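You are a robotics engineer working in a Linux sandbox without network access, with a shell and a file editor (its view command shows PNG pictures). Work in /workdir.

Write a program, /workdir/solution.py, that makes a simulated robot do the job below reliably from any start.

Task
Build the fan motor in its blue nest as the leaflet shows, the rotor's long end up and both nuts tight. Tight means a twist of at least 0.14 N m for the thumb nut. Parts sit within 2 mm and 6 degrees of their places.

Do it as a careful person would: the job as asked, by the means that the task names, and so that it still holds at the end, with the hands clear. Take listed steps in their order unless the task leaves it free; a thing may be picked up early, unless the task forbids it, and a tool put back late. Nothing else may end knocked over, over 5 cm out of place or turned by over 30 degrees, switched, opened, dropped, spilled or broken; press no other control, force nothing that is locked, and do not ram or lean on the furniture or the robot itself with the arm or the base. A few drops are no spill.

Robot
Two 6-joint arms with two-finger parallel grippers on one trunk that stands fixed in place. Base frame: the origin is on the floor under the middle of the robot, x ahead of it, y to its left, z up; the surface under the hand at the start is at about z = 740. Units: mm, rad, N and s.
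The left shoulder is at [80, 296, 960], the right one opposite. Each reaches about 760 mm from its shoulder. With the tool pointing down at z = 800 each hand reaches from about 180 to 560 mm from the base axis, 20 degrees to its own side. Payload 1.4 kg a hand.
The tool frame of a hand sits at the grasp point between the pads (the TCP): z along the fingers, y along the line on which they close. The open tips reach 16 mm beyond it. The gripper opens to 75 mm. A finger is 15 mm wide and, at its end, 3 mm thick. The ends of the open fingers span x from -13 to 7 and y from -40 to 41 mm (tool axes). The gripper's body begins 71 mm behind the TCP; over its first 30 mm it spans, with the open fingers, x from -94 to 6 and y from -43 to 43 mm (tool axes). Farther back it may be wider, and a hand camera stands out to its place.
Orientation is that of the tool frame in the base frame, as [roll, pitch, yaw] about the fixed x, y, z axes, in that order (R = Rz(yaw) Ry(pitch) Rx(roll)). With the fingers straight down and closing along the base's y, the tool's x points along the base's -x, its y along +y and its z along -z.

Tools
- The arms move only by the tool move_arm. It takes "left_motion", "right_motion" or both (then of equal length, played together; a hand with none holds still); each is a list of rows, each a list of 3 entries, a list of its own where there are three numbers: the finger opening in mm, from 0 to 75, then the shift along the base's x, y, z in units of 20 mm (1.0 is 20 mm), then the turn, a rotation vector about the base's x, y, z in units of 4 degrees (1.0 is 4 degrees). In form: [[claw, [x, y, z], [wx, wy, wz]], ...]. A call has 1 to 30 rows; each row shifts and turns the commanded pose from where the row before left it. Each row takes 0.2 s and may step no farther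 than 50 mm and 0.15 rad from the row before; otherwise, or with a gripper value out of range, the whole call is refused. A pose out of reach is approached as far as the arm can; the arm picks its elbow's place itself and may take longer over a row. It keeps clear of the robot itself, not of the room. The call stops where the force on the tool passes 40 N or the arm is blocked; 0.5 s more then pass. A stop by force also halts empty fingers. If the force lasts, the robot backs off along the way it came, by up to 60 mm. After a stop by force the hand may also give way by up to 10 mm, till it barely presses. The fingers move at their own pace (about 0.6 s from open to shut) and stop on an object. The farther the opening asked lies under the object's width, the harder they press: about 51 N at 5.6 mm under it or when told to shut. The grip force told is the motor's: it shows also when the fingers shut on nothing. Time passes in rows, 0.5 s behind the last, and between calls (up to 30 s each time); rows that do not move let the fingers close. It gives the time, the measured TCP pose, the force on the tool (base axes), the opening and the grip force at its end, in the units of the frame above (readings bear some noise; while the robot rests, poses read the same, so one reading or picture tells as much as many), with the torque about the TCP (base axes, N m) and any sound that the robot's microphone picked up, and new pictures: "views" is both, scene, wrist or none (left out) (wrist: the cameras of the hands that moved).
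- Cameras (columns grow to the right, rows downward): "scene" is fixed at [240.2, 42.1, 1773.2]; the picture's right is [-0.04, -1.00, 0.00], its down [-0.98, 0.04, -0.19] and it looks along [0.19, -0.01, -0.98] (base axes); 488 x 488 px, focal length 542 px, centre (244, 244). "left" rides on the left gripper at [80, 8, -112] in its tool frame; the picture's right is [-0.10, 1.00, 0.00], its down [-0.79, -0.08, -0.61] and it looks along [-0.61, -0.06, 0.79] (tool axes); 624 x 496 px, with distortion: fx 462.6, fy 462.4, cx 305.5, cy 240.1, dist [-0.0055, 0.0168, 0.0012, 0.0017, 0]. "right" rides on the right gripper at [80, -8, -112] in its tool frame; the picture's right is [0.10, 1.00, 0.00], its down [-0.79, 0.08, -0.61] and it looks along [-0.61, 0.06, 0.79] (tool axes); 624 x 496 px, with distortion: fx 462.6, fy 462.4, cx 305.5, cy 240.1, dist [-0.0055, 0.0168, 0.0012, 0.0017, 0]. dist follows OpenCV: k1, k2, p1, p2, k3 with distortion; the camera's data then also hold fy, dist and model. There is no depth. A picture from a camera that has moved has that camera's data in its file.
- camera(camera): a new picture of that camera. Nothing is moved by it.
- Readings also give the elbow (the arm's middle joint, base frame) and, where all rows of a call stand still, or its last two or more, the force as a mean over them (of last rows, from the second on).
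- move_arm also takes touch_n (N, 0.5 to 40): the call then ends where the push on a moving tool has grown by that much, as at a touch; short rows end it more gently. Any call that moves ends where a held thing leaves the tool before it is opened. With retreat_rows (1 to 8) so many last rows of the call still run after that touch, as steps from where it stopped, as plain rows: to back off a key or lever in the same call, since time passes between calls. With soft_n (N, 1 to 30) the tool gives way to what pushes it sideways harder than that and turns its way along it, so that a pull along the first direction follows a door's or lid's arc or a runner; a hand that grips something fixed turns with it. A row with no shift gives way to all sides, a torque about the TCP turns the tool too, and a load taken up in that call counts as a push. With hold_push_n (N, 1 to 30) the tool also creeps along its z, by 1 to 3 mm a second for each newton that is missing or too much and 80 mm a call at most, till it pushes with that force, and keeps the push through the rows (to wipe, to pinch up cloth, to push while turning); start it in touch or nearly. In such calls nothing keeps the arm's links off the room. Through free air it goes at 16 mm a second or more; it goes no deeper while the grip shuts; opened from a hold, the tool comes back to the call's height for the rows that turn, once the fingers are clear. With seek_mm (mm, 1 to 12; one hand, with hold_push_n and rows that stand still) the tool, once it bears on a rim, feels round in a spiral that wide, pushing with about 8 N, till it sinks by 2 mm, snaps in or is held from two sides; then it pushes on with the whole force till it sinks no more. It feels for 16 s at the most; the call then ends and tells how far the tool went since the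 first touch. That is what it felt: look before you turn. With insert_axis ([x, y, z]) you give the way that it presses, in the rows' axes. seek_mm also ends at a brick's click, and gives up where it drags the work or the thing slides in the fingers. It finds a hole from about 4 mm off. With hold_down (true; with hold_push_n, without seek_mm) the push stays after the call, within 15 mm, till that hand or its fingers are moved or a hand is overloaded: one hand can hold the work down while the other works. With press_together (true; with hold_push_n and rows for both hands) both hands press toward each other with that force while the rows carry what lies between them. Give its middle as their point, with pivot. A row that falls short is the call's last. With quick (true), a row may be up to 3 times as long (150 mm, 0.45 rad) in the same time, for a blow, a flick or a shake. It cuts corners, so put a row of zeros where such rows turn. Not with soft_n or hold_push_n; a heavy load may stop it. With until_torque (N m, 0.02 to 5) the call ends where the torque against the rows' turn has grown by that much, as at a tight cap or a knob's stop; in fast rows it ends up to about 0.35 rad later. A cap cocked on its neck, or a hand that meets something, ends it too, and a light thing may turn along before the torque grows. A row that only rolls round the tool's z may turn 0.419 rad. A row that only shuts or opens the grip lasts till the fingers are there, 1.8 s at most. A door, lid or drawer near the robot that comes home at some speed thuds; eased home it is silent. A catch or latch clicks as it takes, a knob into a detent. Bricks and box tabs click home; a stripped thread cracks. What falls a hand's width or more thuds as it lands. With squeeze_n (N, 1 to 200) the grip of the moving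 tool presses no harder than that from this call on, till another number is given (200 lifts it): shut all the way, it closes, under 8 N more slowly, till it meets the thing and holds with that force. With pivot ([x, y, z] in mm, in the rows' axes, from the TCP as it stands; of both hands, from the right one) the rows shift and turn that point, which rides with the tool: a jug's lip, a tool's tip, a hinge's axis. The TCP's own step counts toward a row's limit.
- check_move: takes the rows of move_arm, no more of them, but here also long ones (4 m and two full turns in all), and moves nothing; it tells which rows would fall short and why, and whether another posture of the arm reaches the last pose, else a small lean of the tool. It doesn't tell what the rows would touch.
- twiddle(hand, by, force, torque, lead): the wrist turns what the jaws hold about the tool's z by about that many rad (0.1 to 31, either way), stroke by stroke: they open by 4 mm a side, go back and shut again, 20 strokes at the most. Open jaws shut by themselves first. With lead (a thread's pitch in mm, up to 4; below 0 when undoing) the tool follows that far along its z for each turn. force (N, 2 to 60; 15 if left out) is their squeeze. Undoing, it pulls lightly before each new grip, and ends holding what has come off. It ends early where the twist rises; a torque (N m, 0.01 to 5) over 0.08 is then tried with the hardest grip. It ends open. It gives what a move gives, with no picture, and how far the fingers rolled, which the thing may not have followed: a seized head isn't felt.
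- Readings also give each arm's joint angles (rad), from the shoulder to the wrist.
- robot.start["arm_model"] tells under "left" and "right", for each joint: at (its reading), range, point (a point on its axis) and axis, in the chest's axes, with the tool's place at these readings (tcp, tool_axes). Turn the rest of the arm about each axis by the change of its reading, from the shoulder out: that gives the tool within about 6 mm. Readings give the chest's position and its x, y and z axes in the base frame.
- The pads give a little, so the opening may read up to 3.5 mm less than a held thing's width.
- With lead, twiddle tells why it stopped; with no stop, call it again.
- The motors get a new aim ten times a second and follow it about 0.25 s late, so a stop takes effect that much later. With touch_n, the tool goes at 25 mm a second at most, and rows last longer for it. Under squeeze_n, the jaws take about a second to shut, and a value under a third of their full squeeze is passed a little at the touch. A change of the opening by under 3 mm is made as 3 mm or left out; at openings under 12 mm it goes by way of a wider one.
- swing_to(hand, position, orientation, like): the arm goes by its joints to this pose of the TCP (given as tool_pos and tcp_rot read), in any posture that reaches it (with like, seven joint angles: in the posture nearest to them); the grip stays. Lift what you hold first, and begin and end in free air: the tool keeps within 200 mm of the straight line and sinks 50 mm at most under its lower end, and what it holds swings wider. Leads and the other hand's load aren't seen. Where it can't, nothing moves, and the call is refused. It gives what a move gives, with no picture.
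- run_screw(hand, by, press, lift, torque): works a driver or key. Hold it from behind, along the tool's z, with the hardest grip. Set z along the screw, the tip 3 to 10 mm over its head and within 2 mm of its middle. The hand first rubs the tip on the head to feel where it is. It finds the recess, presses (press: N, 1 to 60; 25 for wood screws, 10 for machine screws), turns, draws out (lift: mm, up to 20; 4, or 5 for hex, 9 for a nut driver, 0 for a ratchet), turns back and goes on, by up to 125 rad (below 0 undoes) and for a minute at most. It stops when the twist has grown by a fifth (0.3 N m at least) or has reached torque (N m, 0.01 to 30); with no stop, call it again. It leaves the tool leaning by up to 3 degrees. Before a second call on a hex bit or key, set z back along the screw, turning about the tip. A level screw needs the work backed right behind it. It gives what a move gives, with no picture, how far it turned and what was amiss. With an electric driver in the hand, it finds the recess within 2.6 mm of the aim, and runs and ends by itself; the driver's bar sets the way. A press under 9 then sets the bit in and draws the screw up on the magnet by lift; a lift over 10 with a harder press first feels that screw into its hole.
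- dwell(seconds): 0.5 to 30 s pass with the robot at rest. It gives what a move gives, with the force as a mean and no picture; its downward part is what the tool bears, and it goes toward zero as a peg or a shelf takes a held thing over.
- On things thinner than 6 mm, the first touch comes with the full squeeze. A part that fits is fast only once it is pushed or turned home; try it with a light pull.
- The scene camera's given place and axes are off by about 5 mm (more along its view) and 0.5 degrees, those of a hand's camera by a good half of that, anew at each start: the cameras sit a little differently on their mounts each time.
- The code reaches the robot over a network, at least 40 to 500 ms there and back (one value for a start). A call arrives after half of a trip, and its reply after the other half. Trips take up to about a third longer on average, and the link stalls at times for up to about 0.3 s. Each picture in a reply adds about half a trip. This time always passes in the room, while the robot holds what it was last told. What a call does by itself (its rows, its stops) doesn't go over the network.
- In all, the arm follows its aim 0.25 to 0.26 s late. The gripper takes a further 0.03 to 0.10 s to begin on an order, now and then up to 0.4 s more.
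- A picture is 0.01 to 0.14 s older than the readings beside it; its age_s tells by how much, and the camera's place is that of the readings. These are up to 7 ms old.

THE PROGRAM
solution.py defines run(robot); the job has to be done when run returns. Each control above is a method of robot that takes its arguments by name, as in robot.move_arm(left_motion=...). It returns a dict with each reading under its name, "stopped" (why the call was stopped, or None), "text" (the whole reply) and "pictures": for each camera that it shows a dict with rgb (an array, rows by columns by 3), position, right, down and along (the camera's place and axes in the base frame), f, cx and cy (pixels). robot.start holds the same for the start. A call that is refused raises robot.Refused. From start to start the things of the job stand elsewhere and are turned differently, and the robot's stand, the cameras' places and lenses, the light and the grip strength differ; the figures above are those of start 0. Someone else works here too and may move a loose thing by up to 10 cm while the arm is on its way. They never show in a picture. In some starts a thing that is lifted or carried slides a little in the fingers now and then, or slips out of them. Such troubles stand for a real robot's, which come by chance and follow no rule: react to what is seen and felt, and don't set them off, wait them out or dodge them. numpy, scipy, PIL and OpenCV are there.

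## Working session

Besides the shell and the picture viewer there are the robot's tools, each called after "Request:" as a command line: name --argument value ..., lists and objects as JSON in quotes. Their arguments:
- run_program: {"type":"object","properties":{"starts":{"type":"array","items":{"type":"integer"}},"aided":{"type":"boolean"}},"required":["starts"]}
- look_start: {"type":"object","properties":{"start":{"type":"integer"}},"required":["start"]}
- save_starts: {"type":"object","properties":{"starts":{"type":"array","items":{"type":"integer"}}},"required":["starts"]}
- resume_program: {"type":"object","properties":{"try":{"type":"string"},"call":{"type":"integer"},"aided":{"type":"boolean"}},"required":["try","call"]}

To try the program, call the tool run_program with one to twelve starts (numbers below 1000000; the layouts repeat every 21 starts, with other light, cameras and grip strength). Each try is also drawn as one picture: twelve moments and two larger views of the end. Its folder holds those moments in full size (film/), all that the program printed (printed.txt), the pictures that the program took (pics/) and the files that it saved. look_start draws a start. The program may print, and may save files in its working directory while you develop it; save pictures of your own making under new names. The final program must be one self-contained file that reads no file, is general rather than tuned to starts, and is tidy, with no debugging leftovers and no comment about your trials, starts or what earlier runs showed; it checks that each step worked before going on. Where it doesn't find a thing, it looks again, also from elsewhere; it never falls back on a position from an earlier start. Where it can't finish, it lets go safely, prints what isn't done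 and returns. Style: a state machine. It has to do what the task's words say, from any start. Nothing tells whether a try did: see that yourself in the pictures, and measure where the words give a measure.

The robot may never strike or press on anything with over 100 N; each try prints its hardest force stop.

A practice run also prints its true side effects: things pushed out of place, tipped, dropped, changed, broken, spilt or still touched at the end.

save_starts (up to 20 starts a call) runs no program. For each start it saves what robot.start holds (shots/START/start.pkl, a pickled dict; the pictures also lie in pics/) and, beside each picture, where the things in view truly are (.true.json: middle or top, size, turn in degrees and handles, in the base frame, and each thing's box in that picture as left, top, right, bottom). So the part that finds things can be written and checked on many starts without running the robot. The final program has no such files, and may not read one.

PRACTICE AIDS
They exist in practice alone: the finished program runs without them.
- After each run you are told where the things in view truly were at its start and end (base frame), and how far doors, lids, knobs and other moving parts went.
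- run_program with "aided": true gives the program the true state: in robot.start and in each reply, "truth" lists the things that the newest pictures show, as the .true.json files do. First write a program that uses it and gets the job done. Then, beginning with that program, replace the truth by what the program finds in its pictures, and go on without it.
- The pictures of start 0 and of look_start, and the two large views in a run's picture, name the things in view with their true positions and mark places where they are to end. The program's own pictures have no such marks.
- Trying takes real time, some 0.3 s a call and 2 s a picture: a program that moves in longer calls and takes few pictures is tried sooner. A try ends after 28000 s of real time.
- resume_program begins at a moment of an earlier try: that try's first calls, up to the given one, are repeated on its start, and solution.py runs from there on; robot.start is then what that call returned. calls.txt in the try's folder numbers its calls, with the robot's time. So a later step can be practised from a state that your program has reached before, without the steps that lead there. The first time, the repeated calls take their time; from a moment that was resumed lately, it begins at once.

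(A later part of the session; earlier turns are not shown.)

```bash
cd /workdir && ls runs/031_start63 | head -80 | tr '\n' ' ' && wc runs/031_start63/log.txt && head -c 14000 runs/031_start63/log.txt
```

```text
calls.txt film film.png log.txt pics printed.txt solution.py state_101_CHECK.pkl state_102_RECOVER.pkl state_104_CHECK.pkl state_105_NEXT_STEP.pkl state_105_SURVEY.pkl state_111_PICK.pkl state_118_INSERT.pkl state_135_RELEASE.pkl state_140_CHECK.pkl state_141_NEXT_STEP.pkl state_141_SURVEY.pkl state_147_PICK.pkl state_14_SURVEY.pkl state_152_INSERT.pkl state_164_RELEASE.pkl state_169_CHECK.pkl state_170_NEXT_STEP.pkl state_170_SURVEY.pkl state_176_PICK.pkl state_182_INSERT.pkl state_196_RELEASE.pkl state_201_CHECK.pkl state_202_PRESS.pkl state_20_PICK.pkl state_211_CHECK.pkl state_212_SURVEY.pkl state_227_PICK.pkl state_228_RECOVER.pkl state_230_CHECK.pkl state_231_PRESS.pkl state_240_CHECK.pkl state_241_PRESS.pkl state_250_CHECK.pkl state_251_PRESS.pkl state_260_CHECK.pkl state_261_RECOVER.pkl state_263_CHECK.pkl state_264_NEXT_STEP.pkl state_264_SURVEY.pkl state_270_PICK.pkl state_278_SET_DOWN.pkl state_285_SURVEY.pkl state_28_INSERT.pkl state_291_PICK.pkl state_298_INSERT.pkl state_307_RELEASE.pkl state_312_CHECK.pkl state_313_NEXT_STEP.pkl state_313_SURVEY.pkl state_319_PICK.pkl state_326_INSERT.pkl state_359_RECOVER.pkl state_361_INSERT.pkl state_374_RELEASE.pkl state_377_CHECK.pkl state_378_RUN_DOWN.pkl state_385_RECOVER.pkl state_387_CHECK.pkl state_388_RUN_DOWN.pkl state_390_RECOVER.pkl state_392_CHECK.pkl state_393_RUN_DOWN.pkl state_395_RECOVER.pkl state_397_CHECK.pkl state_398_RUN_DOWN.pkl state_400_RECOVER.pkl state_402_CHECK.pkl state_403_RUN_DOWN.pkl state_405_RECOVER.pkl state_407_CHECK.pkl state_408_RUN_DOWN.pkl state_410_RECOVER.pkl state_412_CHECK.pkl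   490  5035 32004 runs/031_start63/log.txt

== FIND_NEST lower bearing call 0 pics 0 t 0 real 0
  { 3 taken }

== CALIBRATE lower bearing call 3 pics 1 t 4.7 real 2
  cal left 0.94 [ 6.78 -7.09 -1.6  -1.68 -1.46  0.27]
  cal left 0.96 [ 0.28 -0.62  0.6  -0.35 -0.    0.14]
  cal left 0.92 [ 0.64  1.86 -0.   -0.11 -0.03  0.04]
  cal left 0.95 [ 5.79 -2.52  2.21  0.06 -0.35 -0.17]
  cal left 0.89 [ 2.65 -0.17  2.99 -0.   -0.37  0.08]
  cal right 0.93 [ 0.82  8.67 -4.23  0.11  0.17  1.26]
  cal right 0.94 [ 1.88 -2.34 -1.61  0.15 -0.16 -0.21]
  cal right 0.92 [ 1.51  0.47  2.79  0.47 -0.06  0.  ]
  cal right 0.93 [-0.68  0.82 -1.57 -0.11  0.2   0.16]
  cal right 0.93 [-0.77  0.27 -0.76 -0.15  0.02  0.19]

== SURVEY lower bearing call 14 pics 11 t 32.5 real 20
  chart [('front bracket', 446.0, -236.0), ('thumb nut', 504.0, -43.0), ('stator', 559.0, 298.0), ('bearing', 368.0, 284.0), ('bearing', 464.0, 235.0), ('rotor', 663.0, 153.0), ('thumb nut', 636.0, 79.0)]
  plan left 9.5 [368.28 283.72 740.  ] [ 18.    -3.   -24.58] None

== PICK lower bearing call 20 pics 16 t 47.2 real 31
  see 0.93 [ 3.09  2.51  1.21  0.04 -0.14 -0.01] miss [-18.95   1.02  47.32  -0.47  -0.46  -0.02]
  see 0.92 [ 0.81  2.53 -0.32 -0.16 -0.17 -0.02] miss [-7.39  1.03 11.55 -0.22  0.77 -0.01]
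  see 0.95 [-0.23  1.22 -0.99 -0.04 -0.04 -0.01] miss [-0.71 -0.51  3.11 -0.2   0.25 -0.09]
  see 0.96 [ 0.03 -0.34 -0.44  0.01 -0.06 -0.01] miss [ 0.2  -1.87  0.73  0.07  0.16 -0.22]
  see 0.97 [ 0.19 -0.14 -0.09  0.01 -0.06  0.  ] miss [ 0.94 -1.75 -0.2  -0.16 -0.08 -0.18]
  see 0.96 [ 0.37 -0.38  0.31 -0.02 -0.06 -0.  ] miss [ 1.3  -0.93  0.17  0.08 -0.21 -0.12]
  closed 20.7 [ 6.36  0.39 18.85]
[h0.92] at [ 6.36 -0.02 18.68]

== INSERT lower bearing call 28 pics 23 t 61.3 real 42
[h0.89][0.99/159][0.82/200] hover (2.5336233334786167, 98.53413356299029)
[h0.96][0.97/233][0.84/260] -> (70.53413356299029,) [ 0.29 -0.14 -0.24] [-1.42  0.44 69.66] 0.0
[h0.94][0.98/250][0.86/241] -> (41.66067549329614,) [ 0.44 -0.38 -0.12] [ 0.97 -0.19 44.88] -0.0
[h0.89][0.95/281][0.79/220] -> (27.1,) [ 0.51 -0.13 -0.01] [-0.49  0.46 29.02] -0.0
[h0.93][0.93/289][0.81/198] -> (20.1,) [ 0.31  0.09 -0.06] [-0.51 -1.47 20.48] -0.0
[h0.91][0.94/289][0.83/195] -> (18.6, 11.600000000000001) [-0.   -0.6  -0.07] [ 0.78 -2.4  18.13] 0.0
[h0.92][0.88/291][0.84/185] -> (24.6, 20.1) [-0.36  0.14 -0.22] [-0.97 -1.92 18.87] 0.0
[h0.91][0.94/288][0.85/184] -> (18.6, 11.600000000000001) [-0.23  0.11 -0.1 ] [-0.25 -2.18 18.06] 0.0
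[h0.94][0.94/292][0.81/186] -> (24.6, 20.1) [ 0.13  0.42 -0.  ] [-1.09 -1.32 19.11] 0.0
[h0.95][0.92/285][0.75/193] -> (18.6, 11.600000000000001) [ 0.05 -0.31 -0.2 ] [ 1.36 -1.72 18.59] 0.0
[h0.94][0.94/289][0.85/190] -> (24.6, 20.1) [ 0.28  0.03 -0.2 ] [ 0.27 -1.45 18.74] 0.0
[h0.93][0.93/289][0.84/194] -> (18.6, 11.600000000000001) [ 0.24 -0.13 -0.19] [ 0.76 -1.98 18.09] 0.0
[h0.93][0.92/290][0.85/191] -> (24.6, 20.1) [ 0.24 -0.09 -0.2 ] [ 0.52 -1.83 18.22] 0.0
[h0.93][0.92/289][0.83/194] -> (18.6, 11.600000000000001) [ 0.15 -0.57 -0.16] [ 1.01 -2.03 18.13] 0.0
[h0.94][0.92/286][0.82/197] -> (24.6, 20.1) [-0.03 -0.31 -0.17] [ 0.63 -1.79 19.79] 0.0
[h0.91][0.92/289][0.85/185] -> (18.6, 11.600000000000001) [ 0.31 -0.05 -0.13] [-0.21 -1.02 17.66] 0.0
[h0.85][0.88/293][0.85/184] -> (24.6, 20.1) [ 0.67  0.25 -0.1 ] [-1.2 -0.3 18.1] 0.0
[h0.88][0.88/292][0.84/177] -> (18.6, 11.600000000000001) [ 0.31  0.16 -0.22] [-0.97 -0.45 17.91] 0.0
[h0.86][0.88/294][0.84/178] -> (24.6, 20.1) [ 0.38  0.27 -0.1 ] [-1.78 -0.21 18.14] 0.0
[h0.86][0.90/292][0.86/177] -> (18.6, 11.600000000000001) [ 0.43  0.16 -0.05] [-1.53 -0.28 18.02] 0.0
[h0.92][0.92/286][0.62/200] -> (24.6, 20.1) [ 0.39 -0.43 -0.04] [ 0.71 -0.36 21.72] 0.0
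[h0.93][0.93/289][0.69/193] -> (18.6, 11.600000000000001) [ 0.16 -1.43 -0.37] [ 1.59 -0.71 18.79] 0.0
[h0.93][0.96/283][0.64/201] -> (24.6, 20.1) [ 0.72 -0.12  0.29] [ 0.99 -0.23 22.27] 0.0
[h0.92][0.94/281][0.65/200] -> (18.6, 11.600000000000001) [ 0.05 -0.41 -0.3 ] [ 1.85 -2.55 18.14] 0.0
[h0.95][0.92/289][0.84/191] -> (24.6, 20.1) [ 0.27 -0.09 -0.07] [ 0.73 -1.86 18.19] 0.0
[h0.93][0.91/289][0.84/190] -> (18.6, 11.600000000000001) [ 0.14 -0.45 -0.09] [ 0.9  -1.86 18.09] 0.0
[h0.94][0.86/292][0.81/185] -> (24.6, 20.1) [ 0.51 -0.35 -0.26] [-0.09 -0.39 18.15] 0.0
[h0.94][0.92/290][0.81/186] -> (18.6, 11.600000000000001) [ 0.58 -0.37 -0.03] [ 0.08 -0.33 17.89] 0.0

== RELEASE lower bearing call 56 pics 51 t 127.3 real 129
  pushed 6 [2.0, -1.2, 5.0]

== CHECK lower bearing call 61 pics 51 t 134.8 real 136
[0.98/213][0.81/217] on stack 0.96 151 [-0.08 -0.53 16.96  0.28  0.34  0.  ]

== PRESS lower bearing call 62 pics 52 t 136.3 real 138
[0.98/270][0.90/225] press [ 1.22 -0.94 13.86 -0.02 -0.07  0.04]
[0.90/297][0.84/175] press [-1.31  1.42  5.54  0.48  0.07  0.04]
[0.88/293][0.73/179] press [-1.2   0.53  4.64  0.24  0.09 -0.04]
  pushed 28 [-4.1, 2.5, 25.2]

== CHECK lower bearing call 71 pics 55 t 154.1 real 153
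[0.97/200][0.79/216] on stack 0.94 154 [ 0.12 -0.48 16.5   0.41  0.53  0.  ]

== PRESS lower bearing call 72 pics 56 t 155.6 real 155
[0.97/267][0.86/221] press [ 1.67 -0.39 18.88  0.02 -0.31  0.11]
[0.92/288][0.82/179] press [-0.57  0.76  8.1   0.16  0.04 -0.05]
[0.90/289][0.76/184] press [-0.83  0.32  3.99  0.59 -1.3  -0.11]
  pushed 32 [1.3, -1.6, 27.9]

== CHECK lower bearing call 81 pics 59 t 174.5 real 171
[0.98/212][0.85/218] on stack 0.95 149 [-0.17 -0.14 16.99  0.42  0.5   0.  ]

== PRESS lower bearing call 82 pics 60 t 175.9 real 173
[0.91/276][0.84/206] press [ 0.11  1.94 13.16  0.03  0.29  0.05]
[0.91/304][0.74/172] press [-3.24  2.43  2.19  0.03  1.26  0.14]
[0.89/304][0.80/174] press [-3.01  1.87  2.43 -0.25  1.    0.07]
  pushed 33 [3.4, -2.1, 27.6]

== CHECK lower bearing call 91 pics 63 t 194.3 real 190
[0.98/188][0.86/217] on stack 0.94 141 [-0.78  0.2  16.38 -1.29 -2.27 -0.01]

== PRESS lower bearing call 92 pics 64 t 195.8 real 192
[0.91/278][0.86/219] press [-1.27  1.54 16.04  0.22  0.38  0.19]
[0.88/300][0.82/179] press [-2.18  0.72  2.93 -0.05  0.67 -0.03]
[0.88/304][0.73/171] press [-1.75  0.99  1.96  0.    0.25  0.04]
  pushed 33 [3.1, -0.9, 27.7]

== CHECK lower bearing call 101 pics 67 t 214.3 real 209
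[0.98/198][0.84/215] on stack 0.87 141 [-0.46  0.16 15.53 -0.61 -1.2  -0.  ]

TROUBLE CHECK the lower bearing does not go home

== RECOVER lower bearing call 102 pics 68 t 215.8 real 211
  truth [('ball bear', 535.0, 89.0, 14.0, 4), ('ball bear', 471.0, 242.0, 0.0, 0), ('wound sta', 564.0, 305.0, 0.0, 0), ('rotor', 667.0, 159.0, 0.0, 0), ('front mot', 454.0, -231.0, 0.0, 0), ('thumb nut', 640.0, 85.0, 0.0, 0), ('thumb nut', 513.0, -36.0, 0.0, 0), ('rear moto', 535.0, 89.0, 8.0, 0)]

== CHECK lower bearing call 104 pics 68 t 217.7 real 212
[0.96/231][0.79/228] on stack 0.85 141 [-0.18 -0.05 14.89 -0.54 -1.12 -0.  ]

== NEXT_STEP lower bearing call 105 pics 69 t 219.0 real 213
  truth [('ball bear', 535.0, 89.0, 14.0, 4), ('ball bear', 471.0, 242.0, 0.0, 0), ('wound sta', 564.0, 305.0, 0.0, 0), ('rotor', 667.0, 159.0, 0.0, 0), ('front mot', 454.0, -231.0, 0.0, 0), ('thumb nut', 640.0, 85.0, 0.0, 0), ('thumb nut', 513.0, -36.0, 0.0, 0), ('rear moto', 535.0, 89.0, 8.0, 0)]

== SURVEY stator call 105 pics 69 t 219.0 real 213
  chart [('bearing', 461.0, 244.0), ('thumb nut', 627.0, 90.0), ('stator', 555.0, 302.0), ('rotor', 659.0, 155.0), ('front bracket', 446.0, -235.0), ('thumb nut', 502.0, -43.0)]
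  plan left 7.5 [555.   301.78 740.  ] [ 18.   -25.     0.09] None

== PICK stator call 111 pics 74 t 233.3 real 226
  see 0.88 [ 4.24  0.6  -0.47  0.28  0.18  0.48] miss [-17.12   7.19  49.27  -0.32  -0.37   0.42]
  see 0.87 [-0.12 -0.56 -0.2   0.19  0.1   0.09] miss [-7.22 -0.58 23.42 -0.33  0.44 -0.81]
  see 0.85 [-0.02 -0.17  0.09  0.12  0.04  0.04] miss [ 0.18 -0.67  3.1  -0.14 -0.14 -0.16]
  see 0.84 [ 0.07  0.08  0.    0.03  0.01 -0.  ] miss [-1.01  0.23 -2.84 -0.22  0.42  0.15]
  see 0.85 [ 0.6   0.49  0.54  0.03 -0.    0.04] miss [ 1.45  0.27 -1.14 -0.38 -0.06  0.09]
  closed 57.8 [ 3.5   0.45 27.16]
[h0.87] at [ 3.83  0.21 26.89]

== INSERT stator call 118 pics 80 t 247.6 real 238
[h0.84][0.94/145][0.89/369] hover (4.523073714097479, 90.26240266363163)
[h0.85][0.97/135][0.79/351] -> (80.0,) [0.26 0.52 0.31] [-1.65  4.41 77.6 ] 0.0
[h0.85][0.95/133][0.90/326] -> (73.0,) [0.09 0.15 0.2 ] [ 0.83  3.56 73.5 ] -0.0
[h0.85][0.93/131][0.87/323] -> (71.5, 64.5) [ 0.16 -0.27  0.19] [ 1.69  3.07 70.38] 0.0
[h0.84][0.96/132][0.85/346] -> (77.5, 73.0) [-0.26 -0.48  0.38] [ 2.58  0.55 72.71] 0.0
[h0.85][0.97/134][0.85/329] -> (71.5, 64.5) [-0.65 -0.4   0.16] [ 2.26 -0.45 70.8 ] 0.0
[h0.85][0.97/132][0.84/347] -> (77.5, 73.0) [-0.76 -0.21 -0.13] [ 2.22 -0.89 74.35] 0.0
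[h0.85][0.96/159][0.83/307] -> (71.5, 64.5) [-0.41  0.37 -0.18] [-0.2   0.04 65.18] 0.0
[h0.85][0.96/160][0.92/248] -> (53.18468021402589,) [-0.39  0.16 -0.04] [ 0.42  0.24 55.48] 0.0
[h0.83][0.97/196][0.87/196] -> (43.47907720825265,) [-0.25  0.15  0.05] [-0.33  0.07 44.62] -0.0
[h0.80][0.91/232][0.91/149] -> (32.615893208748616,) [-0.17  0.27 -0.1 ] [-0.37  0.06 33.76] -0.0
[h0.82][0.93/254][0.83/109] -> (21.755698436471334,) [-0.23 -0.08 -0.25] [ 0.56  0.17 24.74] -0.0
[h0.82][0.93/259][0.81/98] -> (21.0,) [-0.17  0.27 -0.16] [-0.34  0.33 22.68] -0.0
[h0.81][0.92/260][0.82/99] -> (21.0,) [-0.19  0.26 -0.23] [-0.24  0.3  22.67] -0.0
[h0.81][0.93/260][0.78/100] -> (21.0,) [-0.2   0.23 -0.27] [-0.13  0.28 22.58] -1.5
[h0.82][0.92/260][0.80/99] -> (21.0,) [-0.17  0.25 -0.27] [-0.23  0.3  22.65] -3.0
[h0.82][0.93/260][0.81/96] -> (21.0,) [-0.15  0.28 -0.17] [-0.25  0.37 22.61] -4.5

== RELEASE stator call 135 pics 97 t 282.4 real 291
  pushed 3 [1.6, -2.2, 3.1]

== CHECK stator call 140 pics 97 t 289.4 real 298
[0.95/151][0.76/144] on stack 0.81 343 [-0.85  0.62 22.38  0.03  0.5   0.06]

== NEXT_STEP stator call 141 pics 98 t 291.5 real 301
  truth [('ball bear', 534.0, 90.0, 14.0, 4), ('ball bear', 471.0, 242.0, 0.0, 0), ('wound sta', 534.0, 91.0, 22.0, 0), ('rotor', 667.0, 159.0, 0.0, 0), ('front mot', 454.0, -231.0, 0.0, 0), ('thumb nut', 640.0, 85.0, 0.0, 0), ('thumb nut', 513.0, -36.0, 0.0, 0), ('rear moto', 535.0, 90.0, 8.0, 0)]

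== SURVEY rotor call 141 pics 98 t 291.5 real 301
  chart [('bearing', 463.0, 238.0), ('rotor', 659.0, 154.0), ('thumb nut', 632.0, 81.0), ('front bracket', 445.0, -234.0), ('thumb nut', 502.0, -41.0)]
  plan left 8.0 [659.36 153.79 740.  ] [ 34.   -13.7  -24.57] None

== PICK rotor call 147 pics 103 t 306.2 real 314
  see 0.79 [ 5.24 -0.77 -0.17 -0.03 -0.01 -0.  ] miss [-18.52   1.38  52.94  -0.72  -0.4   -0.15]
  see 0.79 [ 2.51 -0.4   1.35 -0.01 -0.02 -0.01] miss [-3.74 -1.15 13.77 -0.28  0.19 -0.02]
  see 0.77 [ 0.73 -2.15  1.04 -0.02 -0.02  0.02] miss [ 0.51 -0.88  2.39 -0.14  0.03 -0.  ]
  closed 7.1 [36.61 -1.52 67.85]
[h0.76] at [35.99 -0.14 68.14]

== INSERT rotor call 152 pics 107 t 317.4 real 323
[h0.82][0.00/0][0.75/52] hover (7.707881653915049, 94.08379191176732)
[h0.88][0.82/11][0.63/117] -> (66.08379191176732,) [0.06 0.26 0.11] [ 0.74  0.21 67.08] 0.0
[h0.89][0.82/22][0.86/251] -> (47.1,) [-0.08  0.15  0.02] [-0.92  0.83 45.28] -0.0
[h0.87][0.80/25][0.83/270] -> (40.1,) [-0.1  -0.09  0.01] [ 0.82  0.1  40.68] -0.0
[h0.80][0.81/47][0.85/304] -> (38.6, 31.6) [-0.37 -0.43 -0.02] [ 0.64 -0.09 32.42] 0.0
[h0.88][0.80/76][0.85/330] -> (31.0, 24.0) [-0.19 -0.26 -0.  ] [-0.14  0.3  22.46] 0.0
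[h0.82][0.85/97][0.79/344] -> (22.0, 15.0) [ 0.    0.07 -0.02] [ 0.88 -0.6  15.53] 0.0
[h0.92][0.85/119][0.81/349] -> (9.0,) [-0.3  -0.45 -0.06] [ 0.92 -0.81 10.51] 0.0
[h0.94][0.86/119][0.80/349] -> (9.0,) [-0.27 -0.43 -0.07] [ 0.82 -0.75 10.56] -0.0
[h0.94][0.88/119][0.78/357] -> (9.0,) [-0.26 -0.42 -0.07] [ 0.85 -0.76 10.54] -1.5
[h0.93][0.84/119][0.80/348] -> (9.0,) [-0.25 -0.41 -0.07] [ 0.84 -0.78 10.53] -3.0
[h0.96][0.84/122][0.79/359] -> (9.0,) [-0.29 -0.49 -0.1 ] [ 1.03 -0.9  10.13] -4.5

== RELEASE rotor call 164 pics 119 t 340.6 real 357
  pushed 3 [1.1, -0.4, 3.9]

== CHECK rotor call 169 pics 119 t 346.8 real 366
[0.96/168][0.76/425] on stack 0.68 108 [ 0.13  0.01 10.03  0.   -0.65 -0.  ]

== NEXT_STEP rotor call 170 pics 120 t 348.7 real 368
  truth [('ball bear', 535.0, 90.0, 14.0, 0), ('ball bear', 471.0, 242.0, 0.0, 0), ('wound sta', 534.0, 91.0, 22.0, 0), ('rotor', 534.0, 90.0, 10.0, 0), ('front mot', 454.0, -231.0, 0.0, 0), ('thumb nut', 640.0, 85.0, 0.0, 0), ('thumb nut', 513.0, -36.0, 0.0, 0), ('rear moto', 535.0, 90.0, 8.0, 0)]

== SURVEY upper bearing call 170 pics 120 t 348.7 real 368
  chart [('bearing', 465.0, 238.0), ('thumb nut', 634.0, 81.0), ('front bracket', 445.0, -236.0), ('thumb nut', 502.0, -43.0)]
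  plan left 1.1 [465.16 237.91 740.  ] [ 18.    -8.7  -24.57] None

== PICK upper bearing call 176 pics 125 t 363.0 real 381
  see 0.96 [ 1.69 -0.8   0.02 -0.01 -0.01 -0.  ] miss [-20.32   3.6   46.34   0.13   0.1    1.02]
  see 0.93 [ 0.44 -0.14 -0.12 -0.01 -0.01  0.  ] miss [-5.51  0.02 11.26  0.    0.35  0.65]
  see 0.96 [ 0.4   0.78 -0.16 -0.03 -0.02 -0.01] miss [-0.48 -0.04  2.66 -0.07  0.33  0.45]
  see 0.98 [-0.03 -0.03 -0.2  -0.01 -0.03  0.  ] miss [ 0.43 -0.66 -0.62  0.12 -0.02 -0.  ]
  closed 20.2 [ 5.94  0.27 17.85]
[h0.93] at [ 6.04 -0.02 17.84]

== INSERT upper bearing call 182 pics 130 t 375.1 real 391
[h0.86][0.94/63][0.67/422] hover (0.9605063424352613, 119.78447242337177)
[h0.86][0.95/91][0.73/453] -> (105.0,) [ 0.13  0.34 -0.15] [ -0.37  -0.39 103.07] 0.0
[h0.86][0.96/84][0.76/449] -> (103.5, 96.5) [-0.1  -0.71 -0.08] [  2.28  -0.91 100.68] 0.0
[h0.90][0.95/91][0.73/452] -> (109.5, 105.0) [ 0.16  0.04 -0.15] [  1.07  -0.45 100.88] 0.0
[h0.86][0.94/85][0.75/452] -> (103.5, 96.5) [-0.01 -0.39 -0.06] [  2.24  -1.04 100.68] 0.0
[h0.91][0.89/103][0.73/449] -> (109.5, 105.0) [ 0.45  0.55 -0.09] [ -1.93   0.87 101.2 ] 0.0
[h0.85][0.93/85][0.74/449] -> (103.5, 96.5) [ 0.03 -0.42 -0.09] [  1.91  -0.85 100.64] 0.0
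[h0.90][0.92/101][0.72/455] -> (109.5, 105.0) [ 0.47  0.56 -0.13] [ -1.86   0.91 102.07] 0.0
[h0.85][0.95/82][0.73/448] -> (103.5, 96.5) [-0.23 -0.9  -0.08] [  2.5   -1
```

View /workdir/runs/031_start63/film.png

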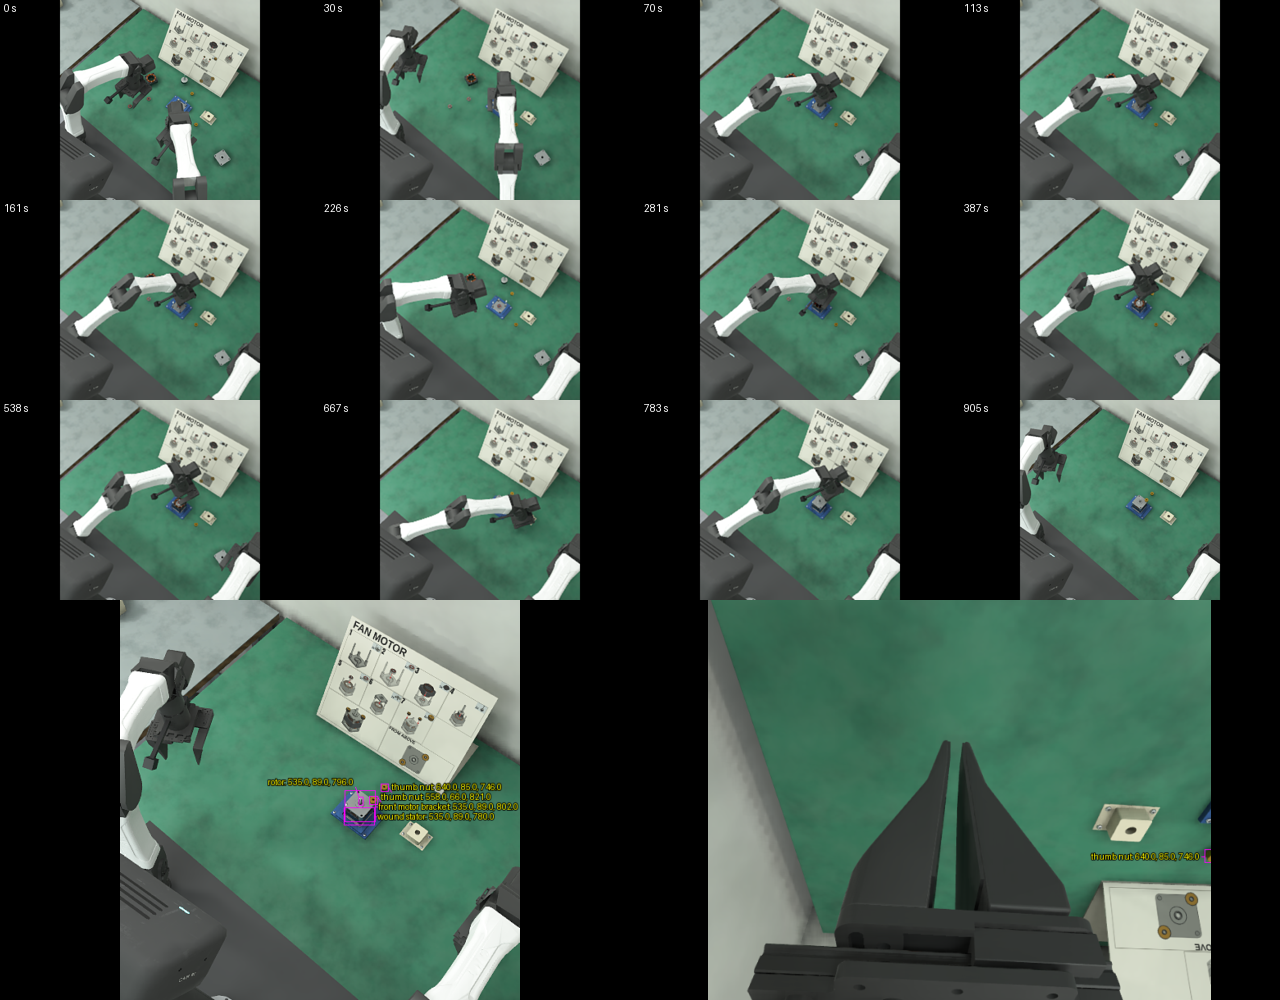

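```bash
cd /workdir && tail -c +14000 runs/031_start63/log.txt | cut -c1-230
```

```text
1.15 100.3 ] 0.0
[h0.86][0.92/75][0.73/445] -> (88.29590305018314,) [-0.44 -1.41 -0.07] [ 3.93 -1.74 99.23] 0.0
[h0.84][0.95/76][0.72/444] -> (87.23299274122019,) [-0.46 -1.4  -0.06] [ 3.82 -1.68 99.31] -0.0
[h0.86][0.95/76][0.72/447] -> (87.30876314331658,) [-0.46 -1.4  -0.05] [ 3.8  -1.65 99.37] -1.5
[h0.86][0.95/76][0.72/449] -> (87.37378636951166,) [-0.46 -1.4  -0.05] [ 3.76 -1.64 99.35] -3.0
[h0.85][0.92/77][0.72/447] -> (87.35297216255219,) [-0.41 -1.18 -0.08] [ 3.83 -1.67 99.22] -4.5

== RELEASE upper bearing call 196 pics 144 t 408.5 real 486
  pushed 3 [1.3, -0.6, 2.9]

== CHECK upper bearing call 201 pics 144 t 415.0 real 500
[0.95/138][0.71/491] on stack 0.94 164 [ -0.6   -0.07 100.32  -0.55  -1.75  -0.01]

== PRESS upper bearing call 202 pics 145 t 416.5 real 501
[0.94/71][0.70/407] press [-0.46 -0.79 11.64  0.03  0.15  0.04]
[0.95/79][0.72/437] press [-0.79 -0.75  4.95 -0.09 -0.22  0.06]
[0.94/65][0.66/399] press [ 2.17 -1.54  7.17 -0.24 -0.86 -0.16]
  pushed 28 [2.2, -1.5, 23.8]

== CHECK upper bearing call 211 pics 148 t 433.4 real 536
[0.97/194][0.75/511] on stack 0.62 164 [-0.36 -0.33 98.47 -0.67 -1.55 -0.01]

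== SURVEY upper bearing call 212 pics 149 t 434.4 real 538
  chart [('bearing', 629.0, 195.0), ('thumb nut', 504.0, -42.0), ('thumb nut', 630.0, 79.0), ('front bracket', 447.0, -235.0)]
  plan left 3.1 [628.9  194.87 740.  ] [ 22.   -10.46 -24.57] None

== PICK upper bearing call 227 pics 161 t 469.3 real 566
  see 0.01 [  2.1  -16.31   0.1   -0.02  -0.    -0.  ] miss [-20.04   4.21  47.3   -0.44  -0.5   -0.01]

TROUBLE PICK the bearing is no longer where it was

== RECOVER upper bearing call 228 pics 162 t 473.8 real 569
  truth [('ball bear', 535.0, 90.0, 14.0, 0), ('ball bear', 534.0, 90.0, 95.0, 12), ('wound sta', 534.0, 91.0, 22.0, 0), ('rotor', 535.0, 90.0, 10.0, 0), ('front mot', 454.0, -231.0, 0.0, 0), ('thumb nut', 640.0, 85.0, 0.0, 0), ('

== CHECK upper bearing call 230 pics 162 t 475.6 real 570
[0.97/184][0.71/513] on stack 0.67 164 [-0.38 -0.55 98.5  -0.46 -0.39 -0.  ]

== PRESS upper bearing call 231 pics 163 t 478.1 real 572
[0.93/46][0.70/339] press [-0.07 -2.13 16.85 -0.09 -0.25 -0.17]
[0.95/63][0.74/403] press [-0.66 -1.65  6.08  0.21  0.13 -0.22]
[0.94/65][0.73/404] press [ 0.63 -0.41  4.26  0.54 -0.33 -0.18]
  pushed 32 [6.9, -3.7, 22.1]

== CHECK upper bearing call 240 pics 166 t 496.5 real 605
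[0.96/167][0.73/493] on stack 0.85 139 [-0.08 -0.26 76.41 -0.68 -2.09 -0.01]

== PRESS upper bearing call 241 pics 167 t 497.8 real 606
[0.90/93][0.77/448] press [-0.84  1.55 14.26 -0.06 -0.29  0.06]
[0.84/109][0.78/437] press [0.17 1.02 3.96 0.05 0.14 0.1 ]
[0.94/131][0.75/446] press [-1.79  1.64  0.36  0.2   0.24 -0.07]
  pushed 33 [5.1, -3.3, 25.2]

== CHECK upper bearing call 250 pics 170 t 515.7 real 642
[0.94/137][0.74/490] on stack 0.91 139 [-0.02 -0.27 64.67 -0.85 -1.99 -0.01]

== PRESS upper bearing call 251 pics 171 t 517.2 real 644
[0.92/124][0.77/459] press [-2.5   0.51 14.33  0.3   0.37  0.13]
[0.90/144][0.79/419] press [-1.49  0.19  3.81  0.27  0.02  0.08]
[0.97/135][0.78/420] press [-0.27 -0.24  1.16  0.27 -0.13 -0.  ]
  pushed 33 [4.4, -1.7, 25.4]

== CHECK upper bearing call 260 pics 174 t 534.9 real 676
[0.96/131][0.75/483] on stack 0.89 139 [-0.4  -0.1  60.14 -0.99 -2.28 -0.01]

TROUBLE CHECK the upper bearing does not go home

== RECOVER upper bearing call 261 pics 175 t 536.4 real 678
  truth [('ball bear', 535.0, 90.0, 14.0, 0), ('ball bear', 534.0, 90.0, 58.0, 6), ('wound sta', 534.0, 91.0, 22.0, 0), ('rotor', 534.0, 90.0, 10.0, 1), ('front mot', 454.0, -231.0, 0.0, 0), ('thumb nut', 640.0, 85.0, 0.0, 0), ('t

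== CHECK upper bearing call 263 pics 175 t 538.7 real 679
[0.97/143][0.75/493] on stack 0.91 139 [-0.28 -0.21 59.94 -0.95 -2.17 -0.01]

== NEXT_STEP upper bearing call 264 pics 176 t 539.7 real 681
  truth [('ball bear', 535.0, 90.0, 14.0, 0), ('ball bear', 534.0, 90.0, 58.0, 6), ('wound sta', 534.0, 91.0, 22.0, 0), ('rotor', 534.0, 90.0, 10.0, 1), ('front mot', 454.0, -231.0, 0.0, 0), ('thumb nut', 640.0, 85.0, 0.0, 0), ('t

== SURVEY front bracket call 264 pics 176 t 539.7 real 681
  chart [('thumb nut', 639.0, 78.0), ('front bracket', 446.0, -236.0), ('thumb nut', 503.0, -44.0)]
  plan right 4.2 [ 446.15 -236.44  739.99] [ 18.   -18.49  43.17] [380.   0. 740.]

== PICK front bracket call 270 pics 181 t 553.7 real 693
  see 0.93 [ 1.19 -0.24  0.87 -0.41 -0.09 -0.28] miss [-18.91   8.52  49.83   0.51  -0.27   0.41]
  see 0.88 [ 0.75 -0.97  0.84 -0.14 -0.01 -0.03] miss [-2.55  3.81 24.76  0.29 -0.08  0.14]
  see 0.89 [-0.04  0.94 -0.1   0.02  0.1   0.09] miss [-0.61  0.9   3.02  0.11 -0.18 -0.16]
  see 0.91 [ 0.19  0.11  0.52  0.02 -0.02 -0.02] miss [ 2.57  0.37  0.48  0.   -0.31  0.07]
  see 0.9 [-0.01  0.01  0.14  0.01  0.01  0.  ] miss [ 2.41  0.25  0.04 -0.02 -0.29  0.09]
  see 0.9 [-0.08 -0.03  0.12 -0.01 -0.   -0.  ] miss [ 1.58  0.07 -0.32 -0.06 -0.18  0.07]
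  closed 57.0 [ 5.13 -0.07 24.87]
[h0.86] at [ 5.18  0.03 24.64]

== SET_DOWN front bracket call 278 pics 188 t 568.2 real 705
[h0.86]
== SURVEY front bracket call 285 pics 189 t 581.0 real 715
  chart [('thumb nut', 504.0, -42.0), ('front bracket', 385.0, -4.0), ('thumb nut', 639.0, 77.0)]
  plan left 4.2 [384.74  -4.14 740.01] [ 18.   -46.57   0.26] None

== PICK front bracket call 291 pics 194 t 595.5 real 727
  see 0.92 [ 1.61 -2.21  1.01 -0.11 -0.07 -0.02] miss [-12.08  12.44  48.36  -0.48  -0.31   0.31]
  see 0.9 [ 0.16 -0.25  0.24 -0.04 -0.04 -0.01] miss [-6.82  6.65 23.32  0.4   0.48  0.14]
  see 0.87 [-0.26  0.09  0.11 -0.03 -0.01 -0.02] miss [-2.2   2.55  0.62  0.51  0.56  0.01]
  see 0.87 [ 0.37  0.54 -0.14 -0.01  0.    0.04] miss [-1.27  2.4  -1.95  0.33  0.55  0.11]
  see 0.86 [ 0.47 -0.22  0.87 -0.01 -0.02  0.03] miss [ 1.59 -0.77 -0.63 -0.4  -0.19  0.09]
  closed 57.1 [ 4.98 -0.25 23.88]
[h0.81] at [ 4.96  0.11 23.59]

== INSERT front bracket call 298 pics 200 t 610.1 real 741
[h0.84][0.84/75][0.75/520] hover (5.559079915532112, 122.80799205204698)
[h0.84][0.94/93][0.68/463] -> (96.5,) [0.36 0.71 0.08] [-2.48  2.83 93.05] 0.0
[h0.86][0.89/91][0.70/468] -> (89.5,) [-0.53 -0.45  0.36] [ 2.64 -0.57 91.83] -0.0
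[h0.84][0.91/90][0.73/436] -> (89.5,) [-0.25  0.66  0.3 ] [-2.34  0.81 89.34] -0.0
[h0.84][0.90/94][0.73/384] -> (88.0, 81.0) [-0.36  0.12  0.09] [ 2.14 -0.94 81.27] 0.0
[h0.84][0.84/99][0.68/327] -> (79.5, 72.5) [-0.37  0.04 -0.16] [ 1.62 -0.63 73.61] 0.0
[h0.84][0.79/116][0.79/213] -> (61.61237744817629,) [-0.27 -0.02  0.01] [ 1.64 -0.66 62.61] 0.0
[h0.85][0.86/138][0.64/257] -> (55.5,) [-0.18  0.52  0.29] [ 1.26 -0.51 55.64] -0.0
[h0.85][0.66/143][0.76/209] -> (54.0, 47.0) [-0.4   0.01 -0.57] [ 0.82 -0.52 50.69] 0.0

== RELEASE front bracket call 307 pics 209 t 630.9 real 778
  pushed 3 [-4.2, 2.6, 1.6]

== CHECK front bracket call 312 pics 209 t 638.0 real 791
[0.98/127][0.67/241] on stack 0.81 300 [ 0.79 -0.99 50.69 -0.1  -0.33  0.06]

== NEXT_STEP front bracket call 313 pics 210 t 639.9 real 794
  truth [('ball bear', 535.0, 90.0, 14.0, 0), ('ball bear', 535.0, 90.0, 58.0, 3), ('wound sta', 534.0, 91.0, 22.0, 0), ('rotor', 535.0, 90.0, 10.0, 0), ('front mot', 535.0, 90.0, 50.0, 0), ('thumb nut', 640.0, 85.0, 0.0, 0), ('th

== SURVEY first nut call 313 pics 210 t 639.9 real 794
  chart [('front bracket', 590.0, 46.0), ('thumb nut', 638.0, 81.0), ('thumb nut', 504.0, -41.0)]
  plan left 0.0 [503.69 -40.98 740.  ] [ 18.   -37.54 -25.79] None

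== PICK first nut call 319 pics 215 t 654.7 real 807
  see 0.97 [ 8.05 -6.72  0.28 -0.03 -0.03  0.  ] miss [-15.85  13.83  48.3    0.05   0.01   0.51]
  see 0.98 [ 1.74 -1.05  1.39 -0.01 -0.01 -0.  ] miss [-0.63  1.52 12.69 -0.45 -0.22  0.04]
  see 0.94 [ 2.29 -1.43  2.25 -0.01 -0.   -0.  ] miss [ 2.6  -0.35  4.36  0.23  0.04 -0.27]
  see 0.96 [ 0.66 -0.54  0.74 -0.03 -0.04 -0.  ] miss [ 3.12 -1.18  5.44 -0.34 -0.57 -0.19]
  see 0.92 [-0.05  0.36 -0.31 -0.03 -0.01  0.01] miss [ 0.17  1.31 -1.24  0.21  0.18 -0.2 ]
  closed 16.3 [ 5.08 -0.69 20.5 ]
[h0.92] at [ 5.06  0.06 20.8 ]

== INSERT first nut call 326 pics 221 t 669.9 real 818
[h0.95][0.06/17][0.76/270] hover (16.241081213387034, 123.11024722325556)
[h0.90][0.00/10][0.69/145] -> (95.11024722325556,) [-0.87 -1.8   0.39] [  6.44   0.8  111.05] 0.0
[h0.90][0.06/18][0.76/234] -> (87.8,) [-0.88 -0.97 -0.25] [ 4.35 -2.98 89.06] -0.0
[h0.92][0.00/0][0.78/190] -> (80.8,) [-1.21 -1.83 -0.21] [ 8.03 -4.52 91.96] -0.0
[h0.92][0.00/0][0.75/221] -> (80.8,) [-0.73 -1.1  -0.01] [ 4.28 -2.21 92.32] -1.5
[h0.90][0.53/15][0.78/286] -> (80.8,) [-0.01  0.48  0.04] [ 0.32 -0.24 78.49] -3.0
[h0.87][0.00/0][0.77/233] -> (79.3, 72.3) [-1.03 -1.7   0.04] [ 7.65 -3.57 83.27] 0.0
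[h0.88][0.00/0][0.78/221] -> (85.3, 80.8) [-0.86 -1.44  0.11] [ 6.5  -3.19 87.7 ] 0.0
[h0.87][0.00/0][0.78/247] -> (79.3, 72.3) [-0.87 -1.38  0.11] [ 6.29 -3.19 82.9 ] 0.0
[h0.90][0.00/0][0.75/229] -> (85.3, 80.8) [-0.74 -1.15  0.17] [ 4.86 -2.4  90.45] 0.0
[h0.88][0.00/0][0.80/246] -> (79.3, 72.3) [-0.93 -1.51  0.01] [ 7.   -3.38 83.14] 0.0
[h0.87][0.00/0][0.78/227] -> (85.3, 80.8) [-0.97 -1.64  0.01] [ 6.51 -3.03 88.51] 0.0
[h0.88][0.00/0][0.81/268] -> (79.3, 72.3) [-0.5  -0.67  0.04] [ 3.02 -1.54 78.49] 0.0
[h0.87][0.00/0][0.83/270] -> (85.3, 80.8) [-0.61 -0.79  0.03] [ 2.61 -1.23 82.63] 0.0
[h0.88][0.00/0][0.80/267] -> (79.3, 72.3) [-0.69 -0.82  0.04] [ 3.13 -1.94 78.76] 0.0
[h0.92][0.00/0][0.76/206] -> (85.3, 80.8) [-0.68 -1.5   0.21] [ 5.28 -2.28 94.25] 0.0
[h0.90][0.00/0][0.77/261] -> (79.3, 72.3) [-0.44 -0.62  0.11] [ 5.88 -2.85 76.62] 0.0
[h0.89][0.00/9][0.79/278] -> (85.3, 80.8) [-0.06 -0.14  0.21] [ 1.69 -0.52 78.47] 0.0
[h0.88][0.00/9][0.80/276] -> (79.3, 72.3) [-0.31 -0.68  0.11] [ 2.17 -0.64 78.33] 0.0
[h0.92][0.00/0][0.82/272] -> (85.3, 80.8) [-0.64 -0.2  -0.05] [ 0.29 -1.81 84.09] 0.0
[h0.95][0.00/0][0.85/271] -> (79.3, 72.3) [-0.75 -0.48 -0.  ] [ 2.11 -2.67 78.35] 0.0
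[h0.90][0.00/0][0.80/277] -> (85.3, 80.8) [-0.31 -0.28  0.07] [ 0.39 -0.8  82.52] 0.0
[h0.92][0.00/0][0.83/269] -> (79.3, 72.3) [-0.33 -0.8   0.08] [ 3.29 -1.   80.83] 0.0
[h0.90][0.00/0][0.79/272] -> (85.3, 80.8) [-0.46 -0.39 -0.07] [ 1.03 -0.87 84.68] 0.0
[h0.93][0.00/0][0.82/276] -> (79.3, 72.3) [-0.42 -0.48 -0.03] [ 1.62 -1.24 78.34] 0.0
[h0.90][0.00/0][0.81/273] -> (85.3, 80.8) [-0.35 -0.29 -0.09] [ 0.79 -0.86 85.44] 0.0
[h0.90][0.00/0][0.82/271] -> (79.3, 72.3) [-0.55 -0.56 -0.06] [ 2.74 -1.81 78.45] 0.0
[h0.86][0.00/0][0.84/285] -> (85.3, 80.8) [ 0.02 -0.24 -0.04] [ 0.19  0.33 80.86] 0.0
[h0.88][0.00/0][0.83/279] -> (79.3, 72.3) [ 0.03 -0.35 -0.01] [ 2.41 -0.58 78.2 ] 0.0
[h0.86][0.00/0][0.81/284] -> (85.3, 80.8) [-0.22 -0.26 -0.03] [ 0.14 -0.14 81.01] 0.0
[h0.86][0.00/0][0.82/284] -> (79.3, 72.3) [-0.41 -0.19 -0.07] [ 1.06 -1.4  78.15] 0.0
[h0.86][0.00/0][0.82/277] -> (85.3, 80.8) [-0.27 -0.4  -0.1 ] [ 1.61 -1.04 82.12] 0.0
[h0.85][0.00/0][0.84/275] -> (79.3, 72.3) [-0.07 -0.49  0.02] [ 2.95 -0.89 78.17] 0.0

TROUBLE INSERT the first nut does not go in

== RECOVER first nut call 359 pics 254 t 756.8 real 952
  truth [('ball bear', 535.0, 90.0, 14.0, 0), ('ball bear', 535.0, 90.0, 58.0, 3), ('wound sta', 534.0, 91.0, 22.0, 0), ('rotor', 535.0, 90.0, 10.0, 0), ('front mot', 535.0, 90.0, 50.0, 0), ('thumb nut', 640.0, 85.0, 0.0, 0), ('th

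== INSERT first nut call 361 pics 254 t 759.3 real 956
[h0.93][0.00/0][0.78/279] hover (10.878044111803732, 110.14843874860435)
[h0.90][0.00/0][0.81/230] -> (87.8,) [-0.08 -0.76 -0.1 ] [ 2.2  -0.63 97.86] 0.0
[h0.88][0.00/0][0.78/273] -> (87.8,) [-0.01 -0.43 -0.01] [ 0.57  0.05 87.46] -0.0
[h0.85][0.00/0][0.84/283] -> (80.8,) [-0.08 -0.17 -0.05] [-0.24 -0.34 81.55] -0.0
[h0.86][0.00/0][0.82/281] -> (79.3, 72.3) [-0.1  -0.56  0.07] [ 1.99 -0.79 77.99] 0.0
[h0.86][0.00/0][0.74/285] -> (85.3, 80.8) [0.07 0.1  0.03] [ 0.5  -0.19 79.42] 0.0
[h0.88][0.00/0][0.82/281] -> (79.3, 72.3) [-0.34 -0.66  0.07] [ 1.67 -1.06 78.14] 0.0
[h0.84][0.00/0][0.82/275] -> (85.3, 80.8) [-0.29 -0.79  0.09] [ 2.32 -0.8  83.26] 0.0
[h0.81][0.00/0][0.82/283] -> (79.3, 72.3) [-0.31 -0.64  0.04] [ 2.06 -0.95 78.18] 0.0
[h0.82][0.00/0][0.82/280] -> (85.3, 80.8) [-0.2  -0.36  0.04] [ 0.86 -0.71 82.71] 0.0
[h0.82][0.00/0][0.82/284] -> (79.3, 72.3) [-0.15 -0.31  0.04] [ 1.33 -0.8  78.02] 0.0
[h0.91][0.00/0][0.85/294] -> (85.3, 80.8) [-0.61 -0.68  0.25] [-0.5   0.5  75.45] 0.0
[h0.88][0.00/0][0.80/291] -> (79.3, 72.3) [-0.22 -0.54 -0.03] [-0.47  0.59 74.87] 0.0

== RELEASE first nut call 374 pics 267 t 788.8 real 1017

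== CHECK first nut call 377 pics 267 t 792.8 real 1024
[0.00/0][0.86/242] on stack 0.89 114 [ 0.28  0.11 74.38 -0.34 -0.31 -0.  ]

== RUN_DOWN first nut call 378 pics 268 t 794.2 real 1025
  strokes left [ 18.   34.1 -79.9]
[0.00/0][0.82/178] on stack 0.97 109 [ 0.52  0.3  74.6  -0.34 -0.4  -0.  ]
[0.00/0][0.85/226] on stack 0.91 112 [-0.01  0.25 74.39 -0.21 -0.76 -0.  ]
[0.44/39][0.18/405]
TROUBLE RUN_DOWN the motor does not show as expected

== RECOVER first nut call 385 pics 271 t 814.8 real 1041
  truth [('ball bear', 535.0, 90.0, 14.0, 0), ('ball bear', 535.0, 90.0, 58.0, 2), ('wound sta', 535.0, 90.0, 22.0, 0), ('rotor', 535.0, 90.0, 10.0, 0), ('front mot', 535.0, 90.0, 50.0, 0), ('thumb nut', 640.0, 85.0, 0.0, 0), ('th

== CHECK first nut call 387 pics 271 t 817.2 real 1042
[0.00/0][0.77/348] on stack 0.94 110 [ 0.6   0.31 74.91 -0.67 -0.52  0.  ]

== RUN_DOWN first nut call 388 pics 272 t 820.4 real 1048
  strokes left [ 18.    34.14 -79.86]
[0.00/8][0.30/147]
TROUBLE RUN_DOWN the motor does not show as expected

== RECOVER first nut call 390 pics 273 t 832.0 real 1057
  truth [('ball bear', 535.0, 89.0, 14.0, 0), ('ball bear', 536.0, 89.0, 59.0, 1), ('wound sta', 535.0, 89.0, 22.0, 0), ('rotor', 535.0, 89.0, 10.0, 0), ('front mot', 535.0, 89.0, 50.0, 0), ('thumb nut', 640.0, 85.0, 0.0, 0), ('th

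== CHECK first nut call 392 pics 273 t 834.2 real 1059
[0.00/0][0.81/278] on stack 0.92 112 [ 0.33  0.45 75.   -0.54 -0.32  0.  ]

== RUN_DOWN first nut call 393 pics 274 t 835.5 real 1060
  strokes left [ 18.    40.16 -79.84]
[0.00/0][0.13/30]
TROUBLE RUN_DOWN the motor does not show as expected

== RECOVER first nut call 395 pics 275 t 846.6 real 1069
  truth [('ball bear', 535.0, 89.0, 14.0, 0), ('ball bear', 536.0, 89.0, 59.0, 1), ('wound sta', 535.0, 89.0, 22.0, 0), ('rotor', 535.0, 89.0, 10.0, 0), ('front mot', 535.0, 89.0, 50.0, 0), ('thumb nut', 640.0, 85.0, 0.0, 0), ('th

== CHECK first nut call 397 pics 275 t 848.4 real 1070
[0.00/0][0.80/283] on stack 0.92 111 [ 0.57  0.19 74.92 -0.78 -0.23  0.  ]

== RUN_DOWN first nut call 398 pics 276 t 849.8 real 1072
  strokes left [ 18.    40.15 -85.85]
[0.00/0][0.09/23]
TROUBLE RUN_DOWN the motor does not show as expected

== RECOVER first nut call 400 pics 277 t 860.8 real 1080
  truth [('ball bear', 535.0, 89.0, 14.0, 0), ('ball bear', 536.0, 89.0, 59.0, 1), ('wound sta', 535.0, 89.0, 22.0, 0), ('rotor', 535.0, 89.0, 10.0, 0), ('front mot', 535.0, 89.0, 50.0, 0), ('thumb nut', 640.0, 85.0, 0.0, 0), ('th

== CHECK first nut call 402 pics 277 t 862.9 real 1081
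[0.00/0][0.81/311] on stack 0.94 109 [ 0.67  0.13 74.95 -0.59 -0.45  0.  ]

== RUN_DOWN first nut call 403 pics 278 t 864.4 real 1083
  strokes left [ 18.    40.15 -85.85]
[0.00/0][0.00/10]
TROUBLE RUN_DOWN the motor does not show as expected

== RECOVER first nut call 405 pics 279 t 875.9 real 1092
  truth [('ball bear', 535.0, 89.0, 14.0, 0), ('ball bear', 536.0, 89.0, 59.0, 1), ('wound sta', 535.0, 89.0, 22.0, 0), ('rotor', 535.0, 89.0, 10.0, 0), ('front mot', 535.0, 89.0, 50.0, 0), ('thumb nut', 640.0, 85.0, 0.0, 0), ('th

== CHECK first nut call 407 pics 279 t 878.0 real 1093
[0.00/0][0.78/275] on stack 0.96 109 [ 0.59  0.22 74.96 -0.53 -0.34  0.  ]

== RUN_DOWN first nut call 408 pics 280 t 879.4 real 1095
  strokes left [ 18.    40.13 -85.87]
[0.00/0][0.18/11]
TROUBLE RUN_DOWN the motor does not show as expected

== RECOVER first nut call 410 pics 281 t 890.9 real 1104
  truth [('ball bear', 535.0, 89.0, 14.0, 0), ('ball bear', 536.0, 89.0, 59.0, 1), ('wound sta', 535.0, 89.0, 22.0, 0), ('rotor', 535.0, 89.0, 10.0, 0), ('front mot', 535.0, 89.0, 50.0, 0), ('thumb nut', 640.0, 85.0, 0.0, 0), ('th

== CHECK first nut call 412 pics 281 t 892.9 real 1105
[0.00/0][0.23/270]
TROUBLE CHECK the motor does not show as expected

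== RECOVER first nut call 413 pics 282 t 894.4 real 1107
  truth [('ball bear', 535.0, 89.0, 14.0, 0), ('ball bear', 536.0, 89.0, 59.0, 1), ('wound sta', 535.0, 89.0, 22.0, 0), ('rotor', 535.0, 89.0, 10.0, 0), ('front mot', 535.0, 89.0, 50.0, 0), ('thumb nut', 640.0, 85.0, 0.0, 0), ('th

== CHECK first nut call 415 pics 282 t 896.5 real 1108
[0.61/18][0.27/310]
TROUBLE CHECK the motor does not show as expected

== RECOVER first nut call 416 pics 283 t 897.5 real 1109
  truth [('ball bear', 535.0, 89.0, 14.0, 0), ('ball bear', 536.0, 89.0, 59.0, 1), ('wound sta', 535.0, 89.0, 22.0, 0), ('rotor', 535.0, 89.0, 10.0, 0), ('front mot', 535.0, 89.0, 50.0, 0), ('thumb nut', 640.0, 85.0, 0.0, 0), ('th

== CHECK first nut call 418 pics 283 t 899.6 real 1110
[0.00/0][0.23/250]
TROUBLE CHECK the motor does not show as expected

== GIVE_UP first nut call 419 pics 284 t 900.7 real 1111
```

```bash
cd /workdir && sed -n 326,334p runs/031_start63/calls.txt | cut -c1-600; ls runs/031_start63/pics | sed -n '440,450p'; ls runs/031_start63/pics | wc -l; du -sh runs/031_start63; df -h . | tail -1; ls old
```

```text
326 669.9 s move_arm
327 672.2 s move_arm
328 674.7 s move_arm
329 677.1 s move_arm
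330 679.0 s move_arm
331 680.8 s move_arm
332 682.7 s move_arm
333 685.4 s move_arm
334 687.8 s move_arm
369_left.png
370_left.json
370_left.png
371_left.json
371_left.png
372_left.json
372_left.png
375_left.json
375_left.png
376_left.json
376_left.png
574
125M	runs/031_start63
/dev/vda        252G  2.5G   79G   3% /
an1.py
an10.py
an11.py
an12.py
an13.py
an14.py
an15.py
an16.py
an17.py
an18.py
an19.py
an2.py
an20.py
an3.py
an4.py
an5.py
an6.py
an7.py
an8.py
an9.py
base0.py
devrun.py
exp1.py
exp10.py
exp11.py
exp12.py
exp13.py
exp2.py
exp3.py
exp4.py
exp5.py
exp6.py
exp7.py
exp8.py
exp9.py
kin0.py
mont.py
src2
```

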